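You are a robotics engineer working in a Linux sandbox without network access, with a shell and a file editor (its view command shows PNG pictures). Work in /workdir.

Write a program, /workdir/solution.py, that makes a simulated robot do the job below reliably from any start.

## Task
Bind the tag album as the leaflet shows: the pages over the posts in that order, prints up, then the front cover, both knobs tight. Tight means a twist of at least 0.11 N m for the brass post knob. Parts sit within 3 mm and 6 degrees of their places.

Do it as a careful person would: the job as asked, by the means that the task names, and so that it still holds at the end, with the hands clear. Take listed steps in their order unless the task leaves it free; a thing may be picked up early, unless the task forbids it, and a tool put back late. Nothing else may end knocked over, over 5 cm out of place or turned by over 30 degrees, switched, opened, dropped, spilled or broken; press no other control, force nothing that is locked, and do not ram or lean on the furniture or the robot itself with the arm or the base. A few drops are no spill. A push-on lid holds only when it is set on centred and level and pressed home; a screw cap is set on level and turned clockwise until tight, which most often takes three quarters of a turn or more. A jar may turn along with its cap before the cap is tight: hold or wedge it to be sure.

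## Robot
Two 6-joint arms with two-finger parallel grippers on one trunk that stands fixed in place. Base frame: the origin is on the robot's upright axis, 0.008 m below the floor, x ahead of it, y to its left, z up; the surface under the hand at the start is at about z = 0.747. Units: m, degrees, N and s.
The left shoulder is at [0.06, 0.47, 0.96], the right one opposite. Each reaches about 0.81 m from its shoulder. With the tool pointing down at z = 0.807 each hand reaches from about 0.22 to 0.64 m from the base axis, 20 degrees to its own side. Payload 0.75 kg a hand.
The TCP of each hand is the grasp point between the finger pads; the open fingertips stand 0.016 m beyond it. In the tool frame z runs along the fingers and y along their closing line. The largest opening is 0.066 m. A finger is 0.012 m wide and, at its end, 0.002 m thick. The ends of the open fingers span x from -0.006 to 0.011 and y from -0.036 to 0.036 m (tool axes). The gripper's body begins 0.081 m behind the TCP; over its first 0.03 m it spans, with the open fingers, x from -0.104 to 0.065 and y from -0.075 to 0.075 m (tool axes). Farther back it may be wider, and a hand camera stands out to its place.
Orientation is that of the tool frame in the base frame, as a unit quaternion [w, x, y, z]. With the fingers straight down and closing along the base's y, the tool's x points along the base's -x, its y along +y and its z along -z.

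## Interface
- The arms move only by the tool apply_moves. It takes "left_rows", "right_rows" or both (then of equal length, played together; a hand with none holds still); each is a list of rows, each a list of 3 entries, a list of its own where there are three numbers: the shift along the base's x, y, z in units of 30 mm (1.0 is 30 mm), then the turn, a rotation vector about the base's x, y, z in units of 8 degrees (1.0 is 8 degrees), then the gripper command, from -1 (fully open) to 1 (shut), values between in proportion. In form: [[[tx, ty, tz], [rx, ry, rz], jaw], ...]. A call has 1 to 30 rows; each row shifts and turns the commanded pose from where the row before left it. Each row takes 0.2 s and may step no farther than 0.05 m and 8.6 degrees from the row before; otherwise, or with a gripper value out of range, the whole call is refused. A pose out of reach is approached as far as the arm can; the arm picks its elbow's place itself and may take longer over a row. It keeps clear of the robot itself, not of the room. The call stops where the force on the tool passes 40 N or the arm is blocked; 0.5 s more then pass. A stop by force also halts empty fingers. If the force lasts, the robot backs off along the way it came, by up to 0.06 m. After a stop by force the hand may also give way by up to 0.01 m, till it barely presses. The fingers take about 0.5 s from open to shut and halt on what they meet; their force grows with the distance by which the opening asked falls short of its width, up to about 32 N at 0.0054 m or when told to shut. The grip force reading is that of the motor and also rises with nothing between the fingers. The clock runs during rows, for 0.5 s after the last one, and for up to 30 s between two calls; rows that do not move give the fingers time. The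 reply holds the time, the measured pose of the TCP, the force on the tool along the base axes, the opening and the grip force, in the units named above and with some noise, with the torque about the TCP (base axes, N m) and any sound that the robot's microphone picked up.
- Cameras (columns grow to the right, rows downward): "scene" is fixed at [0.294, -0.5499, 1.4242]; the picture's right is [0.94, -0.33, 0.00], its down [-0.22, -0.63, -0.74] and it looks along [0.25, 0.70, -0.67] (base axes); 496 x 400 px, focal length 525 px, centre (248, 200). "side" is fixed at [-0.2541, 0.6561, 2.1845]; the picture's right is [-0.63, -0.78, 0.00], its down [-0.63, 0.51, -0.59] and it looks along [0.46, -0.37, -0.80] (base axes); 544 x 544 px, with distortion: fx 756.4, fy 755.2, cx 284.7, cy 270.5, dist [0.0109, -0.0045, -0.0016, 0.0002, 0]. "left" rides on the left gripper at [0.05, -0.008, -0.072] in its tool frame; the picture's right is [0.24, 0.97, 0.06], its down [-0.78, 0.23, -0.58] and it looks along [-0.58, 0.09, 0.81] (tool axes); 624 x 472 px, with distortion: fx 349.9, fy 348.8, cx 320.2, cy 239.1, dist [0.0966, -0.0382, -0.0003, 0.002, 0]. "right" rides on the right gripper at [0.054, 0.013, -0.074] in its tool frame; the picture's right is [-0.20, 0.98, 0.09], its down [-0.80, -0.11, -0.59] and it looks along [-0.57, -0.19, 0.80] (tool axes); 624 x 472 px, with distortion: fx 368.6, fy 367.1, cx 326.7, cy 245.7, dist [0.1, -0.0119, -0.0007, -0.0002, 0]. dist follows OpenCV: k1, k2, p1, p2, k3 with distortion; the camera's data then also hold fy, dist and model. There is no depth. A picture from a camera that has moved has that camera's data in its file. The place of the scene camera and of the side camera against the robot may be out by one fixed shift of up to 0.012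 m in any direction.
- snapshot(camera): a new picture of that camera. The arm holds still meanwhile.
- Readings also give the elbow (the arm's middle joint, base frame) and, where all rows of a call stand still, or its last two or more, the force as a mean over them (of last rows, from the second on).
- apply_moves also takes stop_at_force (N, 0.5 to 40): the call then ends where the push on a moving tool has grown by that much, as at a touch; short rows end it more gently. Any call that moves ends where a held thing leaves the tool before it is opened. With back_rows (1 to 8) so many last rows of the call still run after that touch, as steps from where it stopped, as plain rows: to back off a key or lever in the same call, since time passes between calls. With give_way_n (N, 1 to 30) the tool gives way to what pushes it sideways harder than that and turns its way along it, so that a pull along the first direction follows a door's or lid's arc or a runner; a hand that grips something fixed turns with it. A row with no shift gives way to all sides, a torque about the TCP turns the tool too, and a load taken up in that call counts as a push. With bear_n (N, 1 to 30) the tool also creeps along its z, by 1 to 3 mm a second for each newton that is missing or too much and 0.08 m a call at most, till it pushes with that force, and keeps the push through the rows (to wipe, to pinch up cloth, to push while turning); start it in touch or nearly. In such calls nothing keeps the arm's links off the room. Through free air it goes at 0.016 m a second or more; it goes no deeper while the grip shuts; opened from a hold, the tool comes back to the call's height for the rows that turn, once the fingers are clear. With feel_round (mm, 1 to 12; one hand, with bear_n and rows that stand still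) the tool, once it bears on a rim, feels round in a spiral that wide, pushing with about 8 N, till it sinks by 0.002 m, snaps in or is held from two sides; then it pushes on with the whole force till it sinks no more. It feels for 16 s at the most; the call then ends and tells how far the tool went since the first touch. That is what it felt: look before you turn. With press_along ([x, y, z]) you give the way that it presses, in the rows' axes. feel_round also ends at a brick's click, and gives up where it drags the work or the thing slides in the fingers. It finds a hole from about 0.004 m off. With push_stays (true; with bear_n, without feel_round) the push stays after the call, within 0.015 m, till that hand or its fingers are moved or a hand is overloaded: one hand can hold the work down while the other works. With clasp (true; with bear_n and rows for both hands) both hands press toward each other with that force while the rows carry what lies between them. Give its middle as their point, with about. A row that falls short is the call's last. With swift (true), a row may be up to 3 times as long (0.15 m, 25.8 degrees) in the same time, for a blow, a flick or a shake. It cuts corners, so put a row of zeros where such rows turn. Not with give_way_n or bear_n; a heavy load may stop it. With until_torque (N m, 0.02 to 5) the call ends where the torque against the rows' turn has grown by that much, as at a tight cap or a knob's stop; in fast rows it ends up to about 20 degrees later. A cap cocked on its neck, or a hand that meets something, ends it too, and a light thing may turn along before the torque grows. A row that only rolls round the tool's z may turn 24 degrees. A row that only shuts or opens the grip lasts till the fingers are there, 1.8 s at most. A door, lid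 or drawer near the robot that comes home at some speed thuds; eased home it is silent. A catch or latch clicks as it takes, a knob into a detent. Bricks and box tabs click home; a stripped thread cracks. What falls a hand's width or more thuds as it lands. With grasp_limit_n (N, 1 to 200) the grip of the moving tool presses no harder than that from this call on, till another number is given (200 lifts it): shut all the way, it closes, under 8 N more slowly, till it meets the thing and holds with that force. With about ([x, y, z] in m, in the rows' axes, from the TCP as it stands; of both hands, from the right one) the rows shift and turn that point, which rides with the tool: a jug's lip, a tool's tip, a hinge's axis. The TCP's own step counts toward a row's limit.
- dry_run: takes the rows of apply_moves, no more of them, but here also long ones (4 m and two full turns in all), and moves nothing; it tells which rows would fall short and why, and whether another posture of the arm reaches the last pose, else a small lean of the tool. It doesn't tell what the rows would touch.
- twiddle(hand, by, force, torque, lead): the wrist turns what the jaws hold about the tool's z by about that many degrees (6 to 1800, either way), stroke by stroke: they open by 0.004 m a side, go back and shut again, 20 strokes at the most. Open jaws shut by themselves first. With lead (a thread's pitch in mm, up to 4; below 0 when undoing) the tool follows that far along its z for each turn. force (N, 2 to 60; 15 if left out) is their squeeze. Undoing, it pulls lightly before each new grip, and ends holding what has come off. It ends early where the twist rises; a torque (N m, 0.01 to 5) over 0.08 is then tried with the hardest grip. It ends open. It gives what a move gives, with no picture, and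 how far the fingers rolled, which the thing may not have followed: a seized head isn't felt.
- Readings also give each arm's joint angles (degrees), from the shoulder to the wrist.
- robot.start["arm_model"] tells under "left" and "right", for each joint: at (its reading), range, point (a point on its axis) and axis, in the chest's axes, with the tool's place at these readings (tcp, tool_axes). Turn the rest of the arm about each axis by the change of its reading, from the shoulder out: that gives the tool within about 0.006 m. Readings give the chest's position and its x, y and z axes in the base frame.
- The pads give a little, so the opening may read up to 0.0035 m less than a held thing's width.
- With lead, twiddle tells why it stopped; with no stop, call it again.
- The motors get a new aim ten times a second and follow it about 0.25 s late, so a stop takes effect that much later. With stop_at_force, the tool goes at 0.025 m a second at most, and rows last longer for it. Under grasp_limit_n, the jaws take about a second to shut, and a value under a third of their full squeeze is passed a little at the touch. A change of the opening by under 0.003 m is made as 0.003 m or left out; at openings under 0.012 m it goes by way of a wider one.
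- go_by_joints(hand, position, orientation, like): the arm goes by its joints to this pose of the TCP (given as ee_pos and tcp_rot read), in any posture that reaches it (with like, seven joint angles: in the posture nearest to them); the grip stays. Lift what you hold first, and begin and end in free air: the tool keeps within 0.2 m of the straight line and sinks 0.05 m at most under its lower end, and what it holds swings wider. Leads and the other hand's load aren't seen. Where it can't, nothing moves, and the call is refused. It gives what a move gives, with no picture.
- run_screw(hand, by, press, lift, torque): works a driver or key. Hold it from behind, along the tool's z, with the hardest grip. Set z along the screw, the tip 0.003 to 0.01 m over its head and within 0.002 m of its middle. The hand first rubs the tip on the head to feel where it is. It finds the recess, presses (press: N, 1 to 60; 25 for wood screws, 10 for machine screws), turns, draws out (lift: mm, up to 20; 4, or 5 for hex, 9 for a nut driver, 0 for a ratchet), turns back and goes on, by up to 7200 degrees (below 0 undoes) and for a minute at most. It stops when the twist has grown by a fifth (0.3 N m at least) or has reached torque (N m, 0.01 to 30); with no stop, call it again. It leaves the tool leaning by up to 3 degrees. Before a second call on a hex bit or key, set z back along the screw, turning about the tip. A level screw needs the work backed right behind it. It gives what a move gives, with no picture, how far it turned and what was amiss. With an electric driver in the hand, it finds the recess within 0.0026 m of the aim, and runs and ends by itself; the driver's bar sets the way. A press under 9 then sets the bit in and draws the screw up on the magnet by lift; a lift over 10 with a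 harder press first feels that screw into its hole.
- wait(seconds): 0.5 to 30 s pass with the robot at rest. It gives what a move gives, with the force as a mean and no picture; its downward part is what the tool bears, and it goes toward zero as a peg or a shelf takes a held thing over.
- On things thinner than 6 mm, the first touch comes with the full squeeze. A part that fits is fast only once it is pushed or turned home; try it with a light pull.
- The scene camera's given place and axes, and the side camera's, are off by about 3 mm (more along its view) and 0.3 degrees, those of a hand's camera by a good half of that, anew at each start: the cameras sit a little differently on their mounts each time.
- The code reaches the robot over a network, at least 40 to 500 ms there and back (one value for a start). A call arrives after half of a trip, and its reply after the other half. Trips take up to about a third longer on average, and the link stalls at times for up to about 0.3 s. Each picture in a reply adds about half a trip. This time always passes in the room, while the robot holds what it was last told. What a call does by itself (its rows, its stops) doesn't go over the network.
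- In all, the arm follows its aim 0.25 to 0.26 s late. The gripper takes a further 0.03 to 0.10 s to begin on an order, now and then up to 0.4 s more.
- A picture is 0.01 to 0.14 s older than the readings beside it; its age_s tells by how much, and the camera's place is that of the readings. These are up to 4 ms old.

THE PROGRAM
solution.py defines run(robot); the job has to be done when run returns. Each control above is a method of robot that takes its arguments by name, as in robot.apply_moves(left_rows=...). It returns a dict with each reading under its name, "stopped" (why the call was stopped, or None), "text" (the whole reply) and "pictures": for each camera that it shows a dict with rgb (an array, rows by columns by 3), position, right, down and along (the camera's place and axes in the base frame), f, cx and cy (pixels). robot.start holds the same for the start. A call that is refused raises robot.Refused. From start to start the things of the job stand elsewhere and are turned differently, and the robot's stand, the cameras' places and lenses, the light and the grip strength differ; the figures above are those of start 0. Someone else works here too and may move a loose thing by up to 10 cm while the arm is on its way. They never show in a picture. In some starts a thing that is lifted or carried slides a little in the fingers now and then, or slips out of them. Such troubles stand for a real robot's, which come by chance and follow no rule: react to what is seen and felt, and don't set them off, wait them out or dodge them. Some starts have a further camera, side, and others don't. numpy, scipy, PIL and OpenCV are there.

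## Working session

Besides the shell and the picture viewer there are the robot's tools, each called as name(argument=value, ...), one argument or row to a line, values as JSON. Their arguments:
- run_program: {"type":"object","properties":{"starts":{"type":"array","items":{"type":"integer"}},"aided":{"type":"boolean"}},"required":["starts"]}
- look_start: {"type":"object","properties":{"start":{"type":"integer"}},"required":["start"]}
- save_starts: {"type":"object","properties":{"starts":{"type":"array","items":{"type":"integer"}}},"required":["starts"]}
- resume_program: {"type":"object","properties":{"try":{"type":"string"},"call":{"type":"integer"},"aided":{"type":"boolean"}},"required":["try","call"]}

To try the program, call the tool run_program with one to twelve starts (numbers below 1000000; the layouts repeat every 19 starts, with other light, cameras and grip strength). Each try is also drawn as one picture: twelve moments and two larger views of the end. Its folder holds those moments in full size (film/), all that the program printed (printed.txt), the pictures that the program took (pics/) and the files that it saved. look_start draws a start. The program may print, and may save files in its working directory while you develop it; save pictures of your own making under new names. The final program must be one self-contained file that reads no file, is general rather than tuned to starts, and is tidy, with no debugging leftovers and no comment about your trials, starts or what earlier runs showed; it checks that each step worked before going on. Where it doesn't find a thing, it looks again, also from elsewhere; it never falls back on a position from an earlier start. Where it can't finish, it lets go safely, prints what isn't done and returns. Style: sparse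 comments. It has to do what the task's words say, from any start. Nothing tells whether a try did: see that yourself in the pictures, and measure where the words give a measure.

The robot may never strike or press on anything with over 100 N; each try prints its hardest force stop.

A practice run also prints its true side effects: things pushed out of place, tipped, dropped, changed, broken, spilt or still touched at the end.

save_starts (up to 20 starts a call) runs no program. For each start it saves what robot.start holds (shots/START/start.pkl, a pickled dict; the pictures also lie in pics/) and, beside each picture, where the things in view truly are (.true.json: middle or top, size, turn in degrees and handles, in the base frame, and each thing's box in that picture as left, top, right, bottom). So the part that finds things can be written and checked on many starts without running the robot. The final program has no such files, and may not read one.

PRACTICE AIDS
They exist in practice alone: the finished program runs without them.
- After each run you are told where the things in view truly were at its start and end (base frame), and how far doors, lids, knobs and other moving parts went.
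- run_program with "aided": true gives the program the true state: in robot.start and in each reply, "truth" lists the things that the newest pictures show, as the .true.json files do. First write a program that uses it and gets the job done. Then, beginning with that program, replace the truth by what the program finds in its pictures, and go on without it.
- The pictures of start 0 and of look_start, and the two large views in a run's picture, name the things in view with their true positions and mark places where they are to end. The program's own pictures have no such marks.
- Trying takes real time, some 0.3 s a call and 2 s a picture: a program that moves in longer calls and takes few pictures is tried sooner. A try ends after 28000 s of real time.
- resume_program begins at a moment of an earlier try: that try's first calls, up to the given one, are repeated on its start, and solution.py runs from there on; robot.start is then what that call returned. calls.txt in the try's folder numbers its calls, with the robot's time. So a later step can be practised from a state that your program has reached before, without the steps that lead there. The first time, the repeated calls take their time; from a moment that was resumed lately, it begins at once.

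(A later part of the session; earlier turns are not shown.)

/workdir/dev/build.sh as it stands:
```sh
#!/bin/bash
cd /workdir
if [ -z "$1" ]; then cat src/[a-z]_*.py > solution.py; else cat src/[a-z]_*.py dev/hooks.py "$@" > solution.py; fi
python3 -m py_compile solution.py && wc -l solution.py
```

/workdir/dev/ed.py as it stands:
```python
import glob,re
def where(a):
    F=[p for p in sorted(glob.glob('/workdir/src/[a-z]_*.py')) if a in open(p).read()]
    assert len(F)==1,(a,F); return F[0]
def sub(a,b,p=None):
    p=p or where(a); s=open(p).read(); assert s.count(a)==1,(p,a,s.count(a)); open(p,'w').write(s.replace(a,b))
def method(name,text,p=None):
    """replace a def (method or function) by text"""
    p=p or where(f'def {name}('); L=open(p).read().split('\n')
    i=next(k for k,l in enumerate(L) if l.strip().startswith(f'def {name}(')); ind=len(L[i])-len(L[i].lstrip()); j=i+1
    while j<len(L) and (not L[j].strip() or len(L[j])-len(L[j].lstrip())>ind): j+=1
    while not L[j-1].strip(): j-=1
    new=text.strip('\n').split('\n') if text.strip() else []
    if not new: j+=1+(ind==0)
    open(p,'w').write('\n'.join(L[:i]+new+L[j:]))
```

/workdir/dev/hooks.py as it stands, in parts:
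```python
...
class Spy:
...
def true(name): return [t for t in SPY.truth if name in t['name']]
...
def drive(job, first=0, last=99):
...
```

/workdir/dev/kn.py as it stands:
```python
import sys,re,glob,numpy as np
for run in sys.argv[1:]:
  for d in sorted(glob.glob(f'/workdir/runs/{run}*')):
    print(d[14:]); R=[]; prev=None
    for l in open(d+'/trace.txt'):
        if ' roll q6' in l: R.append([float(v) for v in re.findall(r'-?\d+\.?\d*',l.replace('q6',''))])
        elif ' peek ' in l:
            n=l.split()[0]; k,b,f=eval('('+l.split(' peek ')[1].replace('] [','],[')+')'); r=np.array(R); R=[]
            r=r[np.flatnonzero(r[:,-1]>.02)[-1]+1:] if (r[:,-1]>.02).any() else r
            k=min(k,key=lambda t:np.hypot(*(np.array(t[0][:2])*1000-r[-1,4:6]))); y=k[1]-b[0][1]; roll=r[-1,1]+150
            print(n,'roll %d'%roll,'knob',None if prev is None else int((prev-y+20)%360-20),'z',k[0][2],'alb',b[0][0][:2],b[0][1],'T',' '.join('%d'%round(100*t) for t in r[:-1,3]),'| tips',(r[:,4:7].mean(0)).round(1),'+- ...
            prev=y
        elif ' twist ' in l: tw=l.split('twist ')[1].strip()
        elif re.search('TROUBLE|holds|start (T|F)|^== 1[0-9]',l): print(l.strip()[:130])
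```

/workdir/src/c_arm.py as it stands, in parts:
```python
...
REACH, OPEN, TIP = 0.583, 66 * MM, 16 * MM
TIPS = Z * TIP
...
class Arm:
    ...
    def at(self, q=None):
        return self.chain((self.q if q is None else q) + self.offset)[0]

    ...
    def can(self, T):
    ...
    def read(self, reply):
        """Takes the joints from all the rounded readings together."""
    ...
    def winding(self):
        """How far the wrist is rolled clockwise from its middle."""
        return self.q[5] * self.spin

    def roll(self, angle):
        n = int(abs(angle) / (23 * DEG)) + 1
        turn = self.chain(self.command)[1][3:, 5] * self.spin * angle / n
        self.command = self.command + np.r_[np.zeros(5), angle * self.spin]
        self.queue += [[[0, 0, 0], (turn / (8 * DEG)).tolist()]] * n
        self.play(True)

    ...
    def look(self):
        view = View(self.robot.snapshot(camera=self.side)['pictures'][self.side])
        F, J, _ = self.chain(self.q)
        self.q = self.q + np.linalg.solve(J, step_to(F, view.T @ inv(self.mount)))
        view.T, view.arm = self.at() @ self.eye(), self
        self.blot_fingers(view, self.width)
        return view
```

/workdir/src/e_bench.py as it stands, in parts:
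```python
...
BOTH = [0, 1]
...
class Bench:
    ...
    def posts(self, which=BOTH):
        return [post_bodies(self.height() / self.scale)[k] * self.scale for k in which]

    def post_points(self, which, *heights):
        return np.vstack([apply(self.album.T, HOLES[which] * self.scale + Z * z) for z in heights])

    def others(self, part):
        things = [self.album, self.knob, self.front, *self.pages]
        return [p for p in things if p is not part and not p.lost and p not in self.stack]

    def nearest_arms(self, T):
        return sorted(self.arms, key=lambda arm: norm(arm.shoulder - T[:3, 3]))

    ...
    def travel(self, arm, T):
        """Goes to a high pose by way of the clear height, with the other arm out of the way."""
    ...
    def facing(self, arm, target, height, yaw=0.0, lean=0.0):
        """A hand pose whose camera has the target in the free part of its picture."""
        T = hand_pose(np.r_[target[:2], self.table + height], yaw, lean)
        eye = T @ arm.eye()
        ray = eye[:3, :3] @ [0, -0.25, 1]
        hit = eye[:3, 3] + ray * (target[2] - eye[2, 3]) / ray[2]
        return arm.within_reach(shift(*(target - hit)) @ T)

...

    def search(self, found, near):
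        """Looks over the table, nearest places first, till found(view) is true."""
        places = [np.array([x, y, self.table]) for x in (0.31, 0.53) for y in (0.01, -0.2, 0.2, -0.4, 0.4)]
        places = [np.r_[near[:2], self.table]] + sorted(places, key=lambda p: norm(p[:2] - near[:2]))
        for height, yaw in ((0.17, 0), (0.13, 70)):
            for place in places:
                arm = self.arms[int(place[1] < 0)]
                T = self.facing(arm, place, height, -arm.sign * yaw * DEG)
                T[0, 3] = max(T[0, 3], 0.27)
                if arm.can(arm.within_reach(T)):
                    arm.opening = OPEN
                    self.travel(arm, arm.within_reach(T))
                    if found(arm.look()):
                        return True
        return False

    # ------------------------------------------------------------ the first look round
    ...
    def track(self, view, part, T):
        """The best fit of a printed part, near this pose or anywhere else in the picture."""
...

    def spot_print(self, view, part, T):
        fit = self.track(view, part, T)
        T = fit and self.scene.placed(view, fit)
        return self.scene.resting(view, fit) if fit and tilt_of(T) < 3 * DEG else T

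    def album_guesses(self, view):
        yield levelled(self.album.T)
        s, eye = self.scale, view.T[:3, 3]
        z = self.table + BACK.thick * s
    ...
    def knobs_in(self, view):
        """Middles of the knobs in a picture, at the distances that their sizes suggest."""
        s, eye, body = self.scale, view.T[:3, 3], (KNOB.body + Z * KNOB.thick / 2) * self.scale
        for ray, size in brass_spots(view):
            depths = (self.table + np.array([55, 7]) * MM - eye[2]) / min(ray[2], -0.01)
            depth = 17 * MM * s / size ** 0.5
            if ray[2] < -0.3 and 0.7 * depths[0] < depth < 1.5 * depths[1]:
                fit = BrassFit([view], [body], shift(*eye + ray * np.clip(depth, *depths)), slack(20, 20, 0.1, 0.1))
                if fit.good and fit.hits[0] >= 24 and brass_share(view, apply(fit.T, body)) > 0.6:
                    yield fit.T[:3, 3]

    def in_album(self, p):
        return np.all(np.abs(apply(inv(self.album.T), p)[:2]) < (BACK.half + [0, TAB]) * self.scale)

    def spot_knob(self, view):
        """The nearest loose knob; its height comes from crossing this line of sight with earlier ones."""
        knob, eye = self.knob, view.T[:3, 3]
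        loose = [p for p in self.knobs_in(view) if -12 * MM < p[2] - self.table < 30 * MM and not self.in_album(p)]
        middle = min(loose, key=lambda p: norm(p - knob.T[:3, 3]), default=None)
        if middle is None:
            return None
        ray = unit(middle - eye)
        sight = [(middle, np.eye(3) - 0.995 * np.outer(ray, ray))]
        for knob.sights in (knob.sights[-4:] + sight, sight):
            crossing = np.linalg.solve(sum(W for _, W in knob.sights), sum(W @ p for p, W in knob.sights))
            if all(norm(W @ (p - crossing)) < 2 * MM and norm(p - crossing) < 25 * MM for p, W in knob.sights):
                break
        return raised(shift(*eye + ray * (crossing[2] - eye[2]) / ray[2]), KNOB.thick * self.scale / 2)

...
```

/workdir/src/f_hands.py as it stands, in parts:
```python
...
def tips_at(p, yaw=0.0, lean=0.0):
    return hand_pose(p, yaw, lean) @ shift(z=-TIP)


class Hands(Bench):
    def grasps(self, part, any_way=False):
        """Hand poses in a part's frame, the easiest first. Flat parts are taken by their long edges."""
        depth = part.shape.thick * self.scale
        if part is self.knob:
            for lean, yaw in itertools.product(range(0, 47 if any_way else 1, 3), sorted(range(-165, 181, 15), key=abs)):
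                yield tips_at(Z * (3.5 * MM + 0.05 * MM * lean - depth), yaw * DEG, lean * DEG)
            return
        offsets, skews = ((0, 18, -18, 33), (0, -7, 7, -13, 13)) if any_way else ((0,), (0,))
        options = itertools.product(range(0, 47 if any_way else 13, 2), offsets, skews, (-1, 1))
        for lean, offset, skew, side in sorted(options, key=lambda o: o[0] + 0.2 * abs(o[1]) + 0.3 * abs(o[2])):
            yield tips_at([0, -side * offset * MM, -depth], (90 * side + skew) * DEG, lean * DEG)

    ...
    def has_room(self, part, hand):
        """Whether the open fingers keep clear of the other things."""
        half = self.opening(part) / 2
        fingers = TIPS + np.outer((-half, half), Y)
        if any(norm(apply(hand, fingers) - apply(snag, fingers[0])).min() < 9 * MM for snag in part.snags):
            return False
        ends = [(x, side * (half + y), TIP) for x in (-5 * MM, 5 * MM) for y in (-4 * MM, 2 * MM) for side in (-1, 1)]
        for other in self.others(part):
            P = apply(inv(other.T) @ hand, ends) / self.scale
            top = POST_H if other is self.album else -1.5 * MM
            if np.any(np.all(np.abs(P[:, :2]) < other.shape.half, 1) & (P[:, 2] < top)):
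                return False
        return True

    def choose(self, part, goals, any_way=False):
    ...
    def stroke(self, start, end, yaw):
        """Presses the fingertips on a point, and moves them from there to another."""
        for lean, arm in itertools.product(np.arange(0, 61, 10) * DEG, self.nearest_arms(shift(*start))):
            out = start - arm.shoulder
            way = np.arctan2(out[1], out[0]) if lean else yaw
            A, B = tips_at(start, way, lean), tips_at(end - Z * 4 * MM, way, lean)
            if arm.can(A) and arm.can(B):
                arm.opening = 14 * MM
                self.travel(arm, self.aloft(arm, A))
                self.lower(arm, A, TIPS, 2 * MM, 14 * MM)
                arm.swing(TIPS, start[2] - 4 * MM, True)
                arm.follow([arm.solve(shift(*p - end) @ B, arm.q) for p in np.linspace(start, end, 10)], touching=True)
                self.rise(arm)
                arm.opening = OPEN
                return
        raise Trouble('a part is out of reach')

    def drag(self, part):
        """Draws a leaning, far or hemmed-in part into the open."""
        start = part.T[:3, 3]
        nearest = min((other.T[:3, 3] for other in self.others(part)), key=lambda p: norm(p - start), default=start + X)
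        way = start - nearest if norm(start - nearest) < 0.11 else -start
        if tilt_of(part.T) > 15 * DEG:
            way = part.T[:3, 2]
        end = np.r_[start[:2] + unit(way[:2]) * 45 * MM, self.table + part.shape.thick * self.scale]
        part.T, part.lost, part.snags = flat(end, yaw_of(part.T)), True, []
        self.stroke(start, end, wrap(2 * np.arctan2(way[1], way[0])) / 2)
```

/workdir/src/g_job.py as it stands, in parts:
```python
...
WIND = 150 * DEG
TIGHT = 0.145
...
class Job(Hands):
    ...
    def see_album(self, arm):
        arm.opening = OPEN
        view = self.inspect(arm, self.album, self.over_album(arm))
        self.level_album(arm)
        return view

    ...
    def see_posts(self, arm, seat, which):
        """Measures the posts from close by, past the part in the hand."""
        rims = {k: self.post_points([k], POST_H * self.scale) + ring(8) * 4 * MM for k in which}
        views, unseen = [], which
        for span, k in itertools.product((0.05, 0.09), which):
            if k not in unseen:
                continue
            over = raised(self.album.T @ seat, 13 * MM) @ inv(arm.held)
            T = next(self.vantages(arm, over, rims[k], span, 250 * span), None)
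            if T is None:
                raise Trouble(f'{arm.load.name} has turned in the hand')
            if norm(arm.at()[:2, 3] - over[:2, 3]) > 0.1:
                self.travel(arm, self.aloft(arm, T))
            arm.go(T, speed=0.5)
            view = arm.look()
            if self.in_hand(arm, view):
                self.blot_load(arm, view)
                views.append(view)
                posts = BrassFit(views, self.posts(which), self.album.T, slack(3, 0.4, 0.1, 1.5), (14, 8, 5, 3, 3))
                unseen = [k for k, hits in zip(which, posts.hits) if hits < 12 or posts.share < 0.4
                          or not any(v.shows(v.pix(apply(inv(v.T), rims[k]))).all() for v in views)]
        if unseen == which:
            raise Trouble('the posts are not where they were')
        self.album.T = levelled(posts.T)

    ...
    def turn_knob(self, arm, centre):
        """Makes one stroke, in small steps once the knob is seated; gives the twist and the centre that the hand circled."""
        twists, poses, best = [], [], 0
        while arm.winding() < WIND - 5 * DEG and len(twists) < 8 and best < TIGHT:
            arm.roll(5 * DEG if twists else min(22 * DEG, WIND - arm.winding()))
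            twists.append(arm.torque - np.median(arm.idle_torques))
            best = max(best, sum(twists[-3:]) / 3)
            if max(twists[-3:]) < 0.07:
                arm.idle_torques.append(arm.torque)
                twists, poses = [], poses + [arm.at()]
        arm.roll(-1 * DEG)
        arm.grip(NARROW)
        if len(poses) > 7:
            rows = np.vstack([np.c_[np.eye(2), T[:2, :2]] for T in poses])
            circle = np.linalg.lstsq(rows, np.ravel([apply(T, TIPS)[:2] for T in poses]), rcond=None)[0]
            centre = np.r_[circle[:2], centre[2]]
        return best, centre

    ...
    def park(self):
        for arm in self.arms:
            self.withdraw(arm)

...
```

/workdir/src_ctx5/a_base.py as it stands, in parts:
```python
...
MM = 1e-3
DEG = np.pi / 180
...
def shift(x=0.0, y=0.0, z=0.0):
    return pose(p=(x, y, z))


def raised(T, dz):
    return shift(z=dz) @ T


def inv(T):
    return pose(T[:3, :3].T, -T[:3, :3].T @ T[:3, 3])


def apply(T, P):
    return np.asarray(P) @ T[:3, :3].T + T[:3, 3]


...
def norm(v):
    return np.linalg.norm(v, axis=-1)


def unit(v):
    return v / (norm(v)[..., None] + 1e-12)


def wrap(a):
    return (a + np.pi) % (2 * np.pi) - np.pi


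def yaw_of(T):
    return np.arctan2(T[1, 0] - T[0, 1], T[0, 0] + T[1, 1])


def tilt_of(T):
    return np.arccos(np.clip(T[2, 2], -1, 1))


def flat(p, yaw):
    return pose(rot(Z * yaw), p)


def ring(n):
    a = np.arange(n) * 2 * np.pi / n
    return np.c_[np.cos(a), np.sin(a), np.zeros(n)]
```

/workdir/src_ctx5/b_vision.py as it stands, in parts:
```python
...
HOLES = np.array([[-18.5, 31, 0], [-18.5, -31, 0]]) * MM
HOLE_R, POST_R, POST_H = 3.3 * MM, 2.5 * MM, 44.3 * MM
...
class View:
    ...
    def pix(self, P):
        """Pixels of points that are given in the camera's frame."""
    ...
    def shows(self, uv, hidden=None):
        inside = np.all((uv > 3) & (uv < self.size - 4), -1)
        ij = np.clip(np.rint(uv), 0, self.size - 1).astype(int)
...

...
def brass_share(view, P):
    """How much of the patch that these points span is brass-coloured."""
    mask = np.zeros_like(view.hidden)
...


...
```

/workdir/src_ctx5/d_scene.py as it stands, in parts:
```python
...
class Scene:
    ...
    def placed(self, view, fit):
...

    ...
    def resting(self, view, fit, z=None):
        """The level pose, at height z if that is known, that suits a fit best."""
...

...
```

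```bash
cd /workdir && cp -r src src_ctx6 && python3 - <<'E'
exec(open('/workdir/dev/ed.py').read())
sub("""                unseen = [k for k, hits in zip(which, posts.hits) if hits < 12 or posts.share < 0.4
                          or not any(v.shows(v.pix(apply(inv(v.T), rims[k]))).all() for v in views)]
""","""                unseen = [k for k, hits in zip(which, posts.hits) if hits < 10 or not any(
                    brass_share(v, apply(posts.T, POST_TIP + HOLES[k] * self.scale + Z * POST_H * self.scale)) > 0.15
                    and v.shows(v.pix(apply(inv(v.T), rims[k]))).all() for v in views)]
""")
sub("""                unseen = [k for k, hits in zip(which, posts.hits) if hits < 10 or not any(
                    brass_share(v, apply(posts.T, POST_TIP + HOLES[k] * self.scale + Z * POST_H * self.scale)) > 0.15
                    and v.shows(v.pix(apply(inv(v.T), rims[k]))).all() for v in views)]
""","""                unseen = [k for k, hits in zip(which, posts.hits) if hits < 10 or not any(
                    v.shows(v.pix(apply(inv(v.T), rims[k]))).all()
                    and brass_share(v, apply(posts.T, tips[k]) + ring(8) * POST_R) > 0.15 for v in views)]
""")
sub("""        rims = {k: self.post_points([k], POST_H * self.scale) + ring(8) * 4 * MM for k in which}
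""","""        tips = (HOLES + Z * POST_H) * self.scale
        rims = apply(self.album.T, tips)[:, None] + ring(8) * 4 * MM
""")
method('spot_print','''
    def spot_print(self, view, part, T):
        fit = self.track(view, part, T)
        T = fit and self.scene.placed(view, fit)
        if fit is None or not -0.015 < T[2, 3] - self.table < 0.08:
            return None
        return self.scene.resting(view, fit) if tilt_of(T) < 3 * DEG else T
''')
method('search','''
    def search(self, found, near):
        """Looks over the table, nearest places first, till found(view) is true."""
        places = [np.array([x, y, self.table]) for x in (0.25, 0.41, 0.57) for y in (0.01, -0.19, 0.19, -0.38, 0.38)]
        places = [np.r_[near[:2], self.table]] + sorted(places, key=lambda p: norm(p[:2] - near[:2]))
        for height, yaw in ((0.17, 0), (0.14, 70)):
            for place in places:
                arm = self.arms[int(place[1] < 0)]
                T = self.facing(arm, place, height, -arm.sign * yaw * DEG, -30 * DEG * (place[0] < 0.32))
                if arm.can(T):
                    arm.opening = OPEN
                    self.travel(arm, T)
                    if found(arm.look()):
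                        return True
        return False
''')
sub("""        options = itertools.product(range(0, 47 if any_way else 13, 2), offsets, skews, (-1, 1))
        for lean, offset, skew, side in sorted(options, key=lambda o: o[0] + 0.2 * abs(o[1]) + 0.3 * abs(o[2])):
""","""        options = itertools.product([*range(0, 47, 2), -10, -20, -30] if any_way else range(0, 13, 2), offsets, skews, (-1, 1))
        for lean, offset, skew, side in sorted(options, key=lambda option: np.abs(option) @ [1, 0.2, 0.3, 0]):
""")
sub("brass_share(view, apply(fit.T, body)) > 0.6:","brass_share(view, apply(fit.T, body)) > 0.45:")
method('in_album','''
    def over_post(self, eye, p):
        """Whether the line of sight to a knob passes where it would sit on a post."""
        tips = self.post_points(BOTH, POST_H * self.scale)
        return norm(np.cross(tips - eye, unit(p - eye))).min() < 7 * MM
''')
sub("if -12 * MM < p[2] - self.table < 30 * MM and not self.in_album(p)]","if -12 * MM < p[2] - self.table < 60 * MM and not self.over_post(eye, p)]")
sub("""            top = POST_H if other is self.album else -1.5 * MM
            if np.any(np.all(np.abs(P[:, :2]) < other.shape.half, 1) & (P[:, 2] < top)):
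                return False
        return True
""","""            top = self.height() / self.scale * (other is self.album) - 1.5 * MM
            if np.any(np.all(np.abs(P[:, :2]) < other.shape.half, 1) & (P[:, 2] < top)):
                return False
            if other is self.album and norm(P[:, None, :2] - HOLES[:, :2]).min() < 12 * MM + (POST_H - top) / 4:
                return False
        return True
""")
sub("""        for lean, arm in itertools.product(np.arange(0, 61, 10) * DEG, self.nearest_arms(shift(*start))):
            out = start - arm.shoulder
            way = np.arctan2(out[1], out[0]) if lean else yaw
            A, B = tips_at(start, way, lean), tips_at(end - Z * 4 * MM, way, lean)
""","""        for lean, arm in itertools.product((0, 10, 20, -30, 30, 40, 50), self.nearest_arms(shift(*start))):
            out = start - arm.shoulder
            way = yaw if lean == 0 else np.arctan2(out[1], out[0]) * (lean > 0)
            A, B = tips_at(start, way, lean * DEG), tips_at(end - Z * 4 * MM, way, lean * DEG)
""")
method('drag','''
    def drag(self, part):
        """Draws a leaning, far or hemmed-in part into the open."""
        pile = Z * self.height() * (part is self.album)
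        start = part.T[:3, 3]
        way = min((start - other.T[:3, 3] for other in self.others(part)), key=norm, default=X)
        if tilt_of(part.T) > 15 * DEG:
            way = part.T[:3, 2]
        elif norm(way) > 0.11 or start[0] < 0.27:
            way = [0.32, 0.8 * start[1], 0] - start
        end = np.r_[start[:2] + unit(way[:2]) * 45 * MM, self.table + part.shape.thick * self.scale]
        part.T, part.lost, part.snags = flat(end, yaw_of(part.T)), True, []
        self.stroke(start + pile, end + pile, wrap(2 * np.arctan2(way[1], way[0])) / 2)
''')
sub("""        twists, poses, best = [], [], 0
        while arm.winding() < WIND - 5 * DEG and len(twists) < 8 and best < TIGHT:
            arm.roll(5 * DEG if twists else min(22 * DEG, WIND - arm.winding()))
""","""        twists, poses, best = [], [arm.at()], 0
        while arm.winding() < WIND - 5 * DEG and len(twists) < 8 and best < TIGHT:
            arm.roll(min(5 * DEG if twists else 22 * DEG if poses[1:] else 8 * DEG, WIND - arm.winding()))
""")
sub("""                twists, poses = [], poses + [arm.at()]
""","""                twists, poses = [], poses + [arm.at()]
            elif norm(arm.tips() - apply(poses[-1], TIPS)) > 2 * MM:
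                break
""")
E
cat > dev/xk.py <<'E'
_steps = Job.steps
def push(job):
    job.see_album(job.arms[0])
    p = apply(raised(job.album.T, job.height()), [-0.021, 0, 0]); job.stroke(p, p, 90 * DEG); job.park()
def steps(job):
    for s in _steps(job):
        if 'clearing' in s[0]:
            for k in (1, 0, 1): yield f'test {k}', job.fasten, k
            yield 'push', push, job
            for k in (0, 1): yield f'test {k}', job.fasten, k
        yield s
Job.steps = steps
TRIES = 4
def run(robot):
    drive(Job(Spy(robot)))
E
dev/build.sh dev/xk.py; cat dev/t30.py | head -40
```

```text
1870 solution.py
exec(open('/workdir/dev/lib.py').read())
import os
for d in sorted(glob.glob('runs/0[0-9][0-9]_*')):
    run=d[5:]
    if run<sys.argv[1] or not os.path.exists(d+'/log.pkl'): continue
    E=[e for e in pics(run) if 'leaflet' in e['tag']][:6]
    if not E: continue
    try: job=state(run,60)
    except Exception as x: continue
    out=[]
    for e in E:
        o=page_order(view_of(e,job),np.array([.82,0,job.table+.155]),np.array([hue(p.tint) for p in job.pages]))
        out.append(o and ''.join(job.pages[k].name[4:6] for k in o))
    print(run,out)
```

```bash
cd /workdir && sed -i 's/unit(p - eye))).min() < 7 \* MM/unit(p - eye))).min() < 11 * MM/' src/e_bench.py && dev/build.sh dev/xk.py
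```

```text
1870 solution.py
```

run_program(
  starts=[13,15],
  aided=true,
)

```text
start 13: the program ran to its end; ended at 1891 s after 1070 calls; force stops 0; side effects: none; picture: runs/034_start13/film.png
truly, at the start (base frame, m): album back cover middle [0.509, 0.032, 0.773], turned -10.0 degrees; blue album page middle [0.519, 0.209, 0.768], turned -58.0 degrees; yellow album page middle [0.626, -0.108, 0.767], turned 90.0 degrees; red album page middle [0.614, -0.202, 0.767], turned -71.0 degrees; green album page middle [0.631, 0.326, 0.768], turned -90.0 degrees; pink album page middle [0.645, 0.222, 0.768], turned 107.0 degrees; purple album page middle [0.506, 0.309, 0.768], turned -42.0 degrees; orange album page middle [0.481, -0.092, 0.767], turned 85.0 degrees; album front cover middle [0.473, -0.185, 0.767], turned 85.0 degrees; brass post knob middle [0.598, -0.268, 0.763], turned -170.0 degrees; brass post knob middle [0.486, -0.257, 0.763], turned 124.0 degrees; page board middle [0.576, 0.264, 0.757], turned -82.0 degrees; cover board middle [0.541, -0.176, 0.757], turned -95.0 degrees
truly, at the end (base frame, m): album back cover middle [0.278, -0.002, 0.773], turned -3.0 degrees; blue album page middle [0.279, 0.003, 0.756], turned -3.0 degrees; yellow album page middle [0.278, 0.002, 0.76], turned -3.0 degrees; red album page middle [0.278, 0.001, 0.765], turned -3.0 degrees; green album page middle [0.279, 0.002, 0.769], turned -3.0 degrees; pink album page middle [0.279, 0.002, 0.774], turned -3.0 degrees; purple album page middle [0.278, 0.002, 0.778], turned -3.0 degrees; orange album page middle [0.278, 0.001, 0.782], turned -3.0 degrees; album front cover middle [0.278, -0.002, 0.787], turned -3.0 degrees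; brass post knob middle [0.258, -0.032, 0.797], turned -33.0 degrees; brass post knob middle [0.262, 0.03, 0.797], turned -89.0 degrees; page board middle [0.575, 0.267, 0.757], turned -83.0 degrees; cover board middle [0.541, -0.176, 0.757], turned -95.0 degrees; yellow t-shirt middle [0.367, -0.639, 0.777], its own corners (two of the hem, then the upper outer ends) [[0.43, -0.657, 0.75], [0.402, -0.57, 0.75], [0.371, -0.543, 0.75], [0.41, -0.721, 0.75]], the middle of its top edge [0.267, -0.617, 0.75], 20% lying open
marks [2, 33, 45, 92, 134, 161, 187, 227, 249, 275, 301, 550, 826, 861, 901, 942, 984, 994, 1032, 1068] clock 1890.6
33 cal [[-0.1, -0.1, 0.5, 0.1, -0.8, -2.1], [0.0, 0.3, -0.0, 0.1, -0.8, -0.8]] misfit [ 1.14 10.74] 44 s 0.992
45 blyeregrpipuor
545 twist 0.172 idle 0.022 l cover 787.8
592 TROUBLE the album has moved ['fasten', 'see_album', 'level_album']
821 twist 0.210 idle 0.030 r cover 788.1
856 twist 0.181 idle 0.022 l cover 788.1
896 twist 0.186 idle 0.030 r cover 788.2
937 twist 0.151 idle 0.022 l cover 788.1
979 twist 0.155 idle 0.030 r cover 788.2
1027 twist 0.155 idle 0.022 l cover 788.0
1063 twist 0.154 idle 0.030 r cover 788.2
1070 DONE

start 15: the program ran to its end; ended at 1669 s after 1078 calls; force stops 0; side effects: none; picture: runs/034_start15/film.png
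truly, at the start (base frame, m): album back cover middle [0.474, 0.016, 0.761], turned -167.0 degrees; blue album page middle [0.609, -0.188, 0.755], turned -97.0 degrees; yellow album page middle [0.526, 0.25, 0.753], turned -63.0 degrees; red album page middle [0.51, 0.15, 0.753], turned 86.0 degrees; green album page middle [0.483, -0.167, 0.755], turned 79.0 degrees; pink album page middle [0.637, 0.123, 0.753], turned 73.0 degrees; purple album page middle [0.595, -0.287, 0.755], turned -90.0 degrees; orange album page middle [0.464, -0.262, 0.755], turned -110.0 degrees; album front cover middle [0.667, 0.217, 0.754], turned -100.0 degrees; brass post knob middle [0.539, -0.368, 0.751], turned 176.0 degrees; brass post knob middle [0.459, -0.334, 0.751], turned -110.0 degrees; cover board middle [0.531, -0.258, 0.744], turned -99.0 degrees; page board middle [0.582, 0.183, 0.743], turned -102.0 degrees; leaflet middle [0.813, -0.064, 0.868], turned -95.0 degrees
truly, at the end (base frame, m): album back cover middle [0.288, 0.013, 0.761], turned 3.0 degrees; blue album page middle [0.288, 0.018, 0.743], turned 3.0 degrees; yellow album page middle [0.288, 0.016, 0.748], turned 2.0 degrees; red album page middle [0.289, 0.018, 0.752], turned 3.0 degrees; green album page middle [0.288, 0.017, 0.757], turned 2.0 degrees; pink album page middle [0.289, 0.017, 0.762], turned 2.0 degrees; purple album page middle [0.288, 0.016, 0.767], turned 2.0 degrees; orange album page middle [0.288, 0.017, 0.771], turned 2.0 degrees; album front cover middle [0.288, 0.012, 0.776], turned 2.0 degrees; brass post knob middle [0.267, 0.045, 0.786], turned -47.0 degrees; brass post knob middle [0.27, -0.021, 0.786], turned 17.0 degrees; cover board middle [0.531, -0.258, 0.744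], turned -99.0 degrees; page board middle [0.582, 0.183, 0.743], turned -102.0 degrees; yellow t-shirt middle [0.292, -0.697, 0.763], its own corners (two of the hem, then the upper outer ends) [[0.353, -0.721, 0.737], [0.332, -0.632, 0.737], [0.305, -0.602, 0.736], [0.328, -0.783, 0.736]], the middle of its top edge [0.195, -0.667, 0.737], 20% lying open
marks [2, 32, 37, 96, 122, 144, 172, 212, 239, 264, 306, 572, 833, 864, 897, 956, 995, 1004, 1043, 1076] clock 1668.7
32 cal [[-0.3, 0.3, 0.0, -1.3, -0.0, -2.0], [1.1, 0.1, 0.2, -1.1, -3.3, -1.6]] misfit [1.19 2.63] 47 s 1.056
37 blyeregrpipuor
567 twist 0.157 idle 0.028 l cover 777.8
828 twist 0.166 idle 0.033 r cover 777.0
859 twist 0.180 idle 0.028 l cover 777.4
892 twist 0.176 idle 0.033 r cover 777.1
929 twist 0.082 idle 0.028 l cover 777.6
951 twist 0.176 idle 0.028 l cover 777.6
990 twist 0.161 idle 0.033 r cover 777.1
1038 twist 0.211 idle 0.028 l cover 777.5
1071 twist 0.173 idle 0.033 r cover 777.1
1078 DONE
```

```bash
cd /workdir; python3 dev/kn.py 034 2>&1 | cut -c1-215 | sed 's/alb \[[^]]*\]//; s/idle.*//' | grep -v "roll [23][09][0-9] knob [23][09]"
```

```text
034_start13
== 10 screwing the first knob on call 301 clock 589.5
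345 start True 4 depth 5.3
388 roll 300 knob None z 0.8  -1.0 T 6 2 4 0 4 -1 -3 5 3 7 3 1 1 3 6 | tips [270.6  30.7 792.3] +- [0.4 0.3 0.4] w 15.5 0.015 
546 roll 110 knob 110 z 0.797  -1.0 T 0 4 4 9 15 14 20 24 | tips [271.1  29.8 792.9] +- [0.1 0.1 0.1] w 15.8 0.172 
== 11 screwing the second knob on call 550 clock 981.6
586 start True 5 depth 4.1
592 TROUBLE the album has moved ['fasten', 'see_album', 'level_album']
649 roll 300 knob 94 z 0.8  0.0 T 1 -1 1 0 2 1 5 -1 4 2 3 2 3 2 1 | tips [273.7 -30.2 794.4] +- [1.1 1.  0.6] w 15.5 0.013 
822 roll 171 knob 169 z 0.797  -1.0 T 6 7 2 2 2 -2 4 19 26 27 | tips [272.2 -30.9 793.6] +- [0.3 0.3 0.3] w 15.8 0.210 
== 12 checking the first knob call 826 clock 1424.6
857 roll 31 knob 51 z 0.797  -2.0 T 15 19 7 16 20 25 | tips [270.6  31.3 794.4] +- [0.3 0.7 0.1] w 15.5 0.181 
== 13 test 1 call 861 clock 1489.8
897 roll 28 knob 313 z 0.797  -2.0 T 15 6 14 25 26 | tips [269.  -29.3 793.4] +- [0.2 0.1 0.1] w 15.8 0.186 
== 14 test 0 call 901 clock 1564.7
938 roll 12 knob 54 z 0.797  -4.0 T 23 27 | tips [270.   34.5 794.3] +- [0. 0. 0.] w 15.8 0.151 
== 15 test 1 call 942 clock 1641.9
980 roll 32 knob 305 z 0.797  -3.0 T 20 2 10 16 18 21 | tips [264.7 -28.5 793.2] +- [0.8 0.4 0.3] w 15.5 0.155 
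== 16 push call 984 clock 1720.4
== 17 test 0 call 994 clock 1746.4
1028 roll 12 knob 57 z 0.797  -3.0 T 21 30 | tips [264.8  32.7 793.6] +- [0.2 0.3 0. ] w 15.8 0.155 
== 18 test 1 call 1032 clock 1817.0
1064 roll 32 knob 304 z 0.797  -3.0 T 23 15 11 13 22 20 | tips [260.7 -31.  793.8] +- [0.3 0.2 0.1] w 15.8 0.154 
== 19 clearing the hands call 1068 clock 1884.8
034_start15
== 10 screwing the first knob on call 306 clock 538.9
364 start True 14 depth 3.5
405 roll 300 knob None z 0.791  0.0 T 2 3 5 5 6 1 6 2 7 6 5 3 3 1 5 | tips [276.2  43.3 783.2] +- [1.4 1.4 0.3] w 16.5 0.012 
568 roll 193 knob 192 z 0.786  -1.0 T -1 0 0 2 4 0 4 5 13 21 22 | tips [277.4  43.6 782.7] +- [0.2 0.2 0.1] w 16.8 0.157 
== 11 screwing the second knob on call 572 clock 903.7
609 start True 9 depth 3.5
659 roll 300 knob 99 z 0.791  2.0 T 5 8 4 4 1 1 0 2 3 6 5 -2 1 1 2 | tips [277.6 -19.1 782.4] +- [0.9 1.2 0.2] w 16.5 0.013 
829 roll 198 knob 197 z 0.786  1.0 T 3 2 4 5 -1 2 -2 3 15 15 21 24 | tips [277.2 -19.5 781.5] +- [1.  0.6 0.1] w 16.5 0.166 
== 12 checking the first knob call 833 clock 1254.0
860 roll 16 knob 70 z 0.786  2.0 T 19 21 22 | tips [276.9  45.4 783.5] +- [0.1 0.1 0. ] w 16.5 0.180 
== 13 test 1 call 864 clock 1303.4
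893 roll 22 knob 296 z 0.786  3.0 T 12 14 22 26 | tips [278.6 -18.8 782. ] +- [0.  0.1 0. ] w 16.5 0.176 
== 14 test 0 call 897 clock 1362.3
930 roll 34 knob 71 z 0.786  2.0 T 5 27 2 | tips [272.7  45.2 784.4] +- [0.9 0.6 0. ] w 16.2 0.082 
952 roll 26 knob 2 z 0.786  2.0 T 24 12 11 20 30 | tips [273.9  47.6 782.5] +- [0.3 0.2 0. ] w 16.5 0.176 
== 15 test 1 call 956 clock 1451.6
991 roll 22 knob 286 z 0.786  3.0 T 20 12 18 29 | tips [276.3 -19.2 782.8] +- [0.1 0.1 0. ] w 16.5 0.161 
== 16 push call 995 clock 1520.0
== 17 test 0 call 1004 clock 1545.9
1039 roll 31 knob 78 z 0.786  3.0 T 26 17 7 10 29 32 | tips [271.8  47.  783.6] +- [0.4 0.4 0.1] w 16.5 0.211 
== 18 test 1 call 1043 clock 1604.0
1072 roll 17 knob 296 z 0.786  3.0 T 16 24 22 | tips [275.7 -17.5 782.5] +- [0.1 0.1 0.1] w 16.8 0.173 
== 19 clearing the hands call 1076 clock 1663.3
```

```bash
cd /workdir && python3 - <<'E'
import numpy as np
for r in ('034_start13','034_start15'):
    print(r)
    for l in open(f'runs/{r}/trace.txt'):
        if ' peek ' in l and int(l.split()[0])>540:
            k,b,f=eval('('+l.split(' peek ')[1].replace('] [','],[')+')')
            k=sorted([t for t in k if t[0][0]<.35],key=lambda t:-t[0][1])
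            print(l.split()[0],[(t[1]-b[0][1]+180)%360-180 for t in k],b[0][:2],end=' | ')
    print()
E
grep -n "TROUBLE\|==" runs/034_start13/trace.txt | head -16; sed -n '/start True 5/,/TROUBLE/p' runs/034_start13/trace.txt | cut -c1-200;  grep -B14 'start True 5' runs/034_start13/trace.txt | cut -c1-200
```

```text
034_start13
546 [-68.0] ([0.288, -0.002, 0.773], -1.0) | 649 [-68.0, -162.0] ([0.291, 0.0, 0.773], 0.0) | 676 [-68.0, -100.0] ([0.29, -0.001, 0.773], 0.0) | 701 [-68.0, -39.0] ([0.29, -0.001, 0.773], 0.0) | 733 [-68.0, 21.0] ([0.29, 0.0, 0.773], 0.0) | 769 [-68.0, 81.0] ([0.29, -0.001, 0.773], 0.0) | 797 [-67.0, 143.0] ([0.29, -0.001, 0.773], -1.0) | 822 [-66.0, -26.0] ([0.29, -0.001, 0.773], -1.0) | 857 [-77.0, -26.0] ([0.288, 0.0, 0.773], -2.0) | 897 [-78.0, -30.0] ([0.288, 0.0, 0.773], -2.0) | 938 [-84.0, -29.0] ([0.285, 0.002, 0.773], -4.0) | 980 [-84.0, -29.0] ([0.281, 0.0, 0.773], -3.0) | 1028 [-86.0, -30.0] ([0.28, -0.001, 0.773], -3.0) | 1064 [-86.0, -30.0] ([0.278, -0.002, 0.773], -3.0) | 
034_start15
545 [160.0] ([0.292, 0.007, 0.761], -1.0) | 568 [-32.0] ([0.292, 0.007, 0.761], -1.0) | 659 [-33.0, -131.0] ([0.292, 0.011, 0.761], 2.0) | 686 [-33.0, -71.0] ([0.292, 0.011, 0.761], 2.0) | 711 [-33.0, -11.0] ([0.292, 0.011, 0.761], 2.0) | 741 [-32.0, 52.0] ([0.292, 0.011, 0.761], 1.0) | 770 [-32.0, 112.0] ([0.292, 0.011, 0.761], 1.0) | 792 [-32.0, 170.0] ([0.292, 0.011, 0.761], 1.0) | 812 [-32.0, -130.0] ([0.292, 0.011, 0.761], 1.0) | 829 [-32.0, 33.0] ([0.292, 0.011, 0.761], 1.0) | 860 [-37.0, 32.0] ([0.294, 0.012, 0.761], 2.0) | 893 [-37.0, 27.0] ([0.292, 0.012, 0.761], 3.0) | 930 [-44.0, 28.0] ([0.291, 0.012, 0.761], 2.0) | 952 [-46.0, 28.0] ([0.29, 0.012, 0.761], 2.0) | 991 [-46.0, 28.0] ([0.289, 0.011, 0.761], 3.0) | 1039 [-50.0, 27.0] ([0.289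, 0.012, 0.761], 3.0) | 1072 [-50.0, 14.0] ([0.288, 0.013, 0.761], 3.0) | 
1:== 0 finding the parts call 2 clock 0.0
7:== 1 reading the leaflet call 33 clock 59.5
9:== 2 laying the blue page call 45 clock 82.2
32:== 3 laying the yellow page call 92 clock 179.2
56:== 4 laying the red page call 134 clock 259.6
70:== 5 laying the green page call 161 clock 308.4
85:== 6 laying the pink page call 187 clock 361.4
106:== 7 laying the purple page call 227 clock 439.5
120:== 8 laying the orange page call 249 clock 484.9
136:== 9 laying the front cover call 275 clock 537.0
151:== 10 screwing the first knob on call 301 clock 589.5
342:== 11 screwing the second knob on call 550 clock 981.6
365:592 TROUBLE the album has moved ['fasten', 'see_album', 'level_album']
545:== 12 checking the first knob call 826 clock 1424.6
567:== 13 test 1 call 861 clock 1489.8
591:== 14 test 0 call 901 clock 1564.7
   586 start True 5 depth 4.1
   587 swing miss 0.8 z 792.6 True
   592 spot left the back cover [295.99 -16.88 752.78] yaw -30.0 tilt 0.0 [([0.296, -0.018, 0.773], -30.0, 0)]
592 TROUBLE the album has moved ['fasten', 'see_album', 'level_album']
   568 aim calls 5 [0.32 0.21 0.03]
   569 spot right a knob [ 598.47 -267.43  767.82] yaw 0.0 tilt 0.0 [([0.598, -0.268, 0.763], -170.0, 0), ([0.27, 0.029, 0.797], -69.0, 0)]
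   570 swing miss -0.6 z 756.9 True
   572 in_hand True 0.0158 [ 1.28 -0.02  4.03] up [-0.38  0.  ] [ 598.24 -266.7   767.79] yaw -0.0 tilt 0.7 [([0.598, -0.268, 0.764], -170.0, 0), ([0.27, 0.029, 0.797], -69.0, 0)]
   576 in_hand True 0.0158 [ 1.21 -0.03  4.03] up [-0.38  0.  ] [257.8  -31.25 824.48] yaw -144.7 tilt 0.0 [([0.256, -0.032, 0.818], 45.0, 1), ([0.27, 0.029, 0.797], -69.0, 0)]
   576 posts calls 3 [288.68  -1.16 752.83] yaw -0.8 tilt 0.0 (array([33]), 0.69, 0.2) [([0.288, -0.002, 0.773], -1.0, 0)]
   578 aim calls 1 [ 0.76 -0.56  0.26]
   579 swing miss -0.9 z 799.9
   580 aim calls 1 [ 0.59 -0.06  0.19]
   581 in_hand True 0.0158 [ 1.26 -0.04  4.03] up [-0.38  0.  ] [269.47 -31.56 813.45] yaw -144.8 tilt 0.5 [([0.268, -0.032, 0.808], 45.0, 1), ([0.27, 0.029, 0.797], -69.0, 0)]
   582 swing miss 6.1 z 796.8 True
   583 swing miss 5.0 z 796.8 True 0.0012
   585 roll q6 149 lag 0.66 T 0.07 [266.55 -35.8  794.61] 2.3 0.0158
   586 in_hand True 0.0158 [ 0.86 -0.04  4.03] up [-0.38  0.  ] [266.73 -35.28 806.59] yaw -84.9 tilt 0.2 [([0.265, -0.036, 0.801], 107.0, 0), ([0.296, 0.018, 0.797], -98.0, 0)]
   586 start True 5 depth 4.1
```

```bash
cd /workdir && awk '$1>=650 && $1<=800' runs/034_start13/trace.txt | grep -v "peek" | awk '!/roll/ || $4<-135 || $4>140' | cut -c1-120 | head -80
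```

```text
   650 roll q6 -150 lag -0.75 T -0.03 [271.26 -31.34 793.22] 0.9 0.0355
   651 aim calls 0 [-0.32  0.01 -0.02]
   652 swing miss 1.0 z 800.1
   653 swing miss 1.7 z 795.8 True
   655 aim calls 1 [ 0.15 -0.24 -0.34]
   656 swing miss -0.5 z 798.6
   657 swing miss -0.1 z 794.0 True
   659 roll q6 -142 lag 0.32 T 0.03 [273.98 -30.19 793.92] 2.2 0.0155
   672 roll q6 144 lag 0.26 T 0.09 [272.49 -30.38 793.14] 0.6 0.0155
   673 roll q6 150 lag 0.14 T 0.03 [272.54 -30.31 793.18] 0.5 0.0155
   674 roll q6 150 lag -0.67 T -0.03 [272.49 -30.41 793.13] 0.4 0.0155
   675 twist 0.023 idle 0.021 r cover 788.1
   677 roll q6 -149 lag -1.19 T 0.01 [272.01 -32.09 792.65] 1.2 0.0355
   680 aim calls 2 [-0.09  0.51 -0.15]
   681 swing miss 1.3 z 800.3
   682 swing miss -1.0 z 793.1 True
   684 roll q6 -143 lag 0.48 T 0.04 [272.79 -31.13 793.01] 4.0 0.0158
   697 roll q6 143 lag 0.53 T 0.04 [272.78 -31.35 792.29] -0.1 0.0158
   698 roll q6 150 lag 0.35 T 0.03 [272.77 -31.33 792.3 ] 0.1 0.0158
   699 roll q6 150 lag -0.46 T -0.01 [272.78 -31.33 792.3 ] 2.3 0.0158
   700 twist 0.021 idle 0.029 r cover 788.1
   702 roll q6 -150 lag -0.82 T 0.00 [271.58 -33.08 790.94] 1.1 0.0357
   704 aim calls 1 [ 0.06 -0.1  -0.08]
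   705 swing miss 0.6 z 799.7
   706 swing miss 0.3 z 794.3 True
   712 aim calls 5 [-0.25 -0.63  0.09]
   713 swing miss 0.2 z 799.3
   714 swing miss 0.2 z 794.3 True
   716 roll q6 -142 lag 0.41 T 0.04 [273.73 -30.34 793.97] 2.6 0.0155
   729 roll q6 144 lag 0.26 T 0.00 [272.82 -29.43 792.98] 1.9 0.0155
   730 roll q6 150 lag -0.06 T 0.01 [272.95 -29.54 792.97] 0.0 0.0155
   731 roll q6 150 lag -1.06 T -0.05 [272.89 -29.64 792.93] 2.1 0.0155
   732 twist 0.010 idle 0.030 r cover 788.1
   734 roll q6 -149 lag -1.26 T -0.03 [271.97 -32.41 791.24] 0.2 0.0355
   741 aim calls 6 [ 0.16 -0.38  0.08]
   742 swing miss -0.0 z 799.0
   743 swing miss 0.1 z 794.2 True
   748 aim calls 4 [ 0.31  0.3  -0.27]
   749 swing miss 0.2 z 799.3
   750 swing miss -0.6 z 793.5 True
   752 roll q6 -141 lag 0.16 T 0.06 [272.3  -31.23 793.37] -0.3 0.0158
   765 roll q6 144 lag 0.42 T 0.05 [272.83 -31.5  792.27] 0.6 0.0158
   766 roll q6 150 lag -0.01 T 0.03 [272.71 -31.63 792.22] 0.2 0.0158
   767 roll q6 151 lag -1.13 T -0.02 [272.73 -31.64 792.22] 1.7 0.0158
   768 twist 0.013 idle 0.030 r cover 788.1
   770 roll q6 -150 lag -0.41 T -0.01 [269.52 -33.43 791.54] 1.3 0.0357
   772 aim calls 1 [-0.12  0.27  0.21]
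   773 swing miss -0.3 z 798.7
   774 swing miss -0.3 z 793.8 True
   776 aim calls 1 [-0.05 -0.32  0.12]
   777 swing miss -0.1 z 798.9
   778 swing miss -0.3 z 793.8 True
   780 roll q6 -142 lag 0.44 T 0.02 [272.29 -30.83 793.31] 6.3 0.0158
   793 roll q6 144 lag 0.71 T 0.02 [272.16 -31.24 792.59] 0.1 0.0158
   794 roll q6 150 lag 0.32 T 0.07 [272.11 -31.27 792.48] 2.1 0.0158
   795 roll q6 150 lag -0.71 T -0.05 [272.13 -31.28 792.48] 4.5 0.0158
   796 twist 0.014 idle 0.030 r cover 788.1
   798 roll q6 -150 lag -1.00 T -0.03 [269.55 -31.91 791.34] 0.8 0.0357
```

```bash
cd /workdir && printf 'TRIES = 6\ndef run(robot):\n    drive(Job(Spy(robot)))\n' > dev/full.py && dev/build.sh dev/full.py
```

```text
1858 solution.py
```

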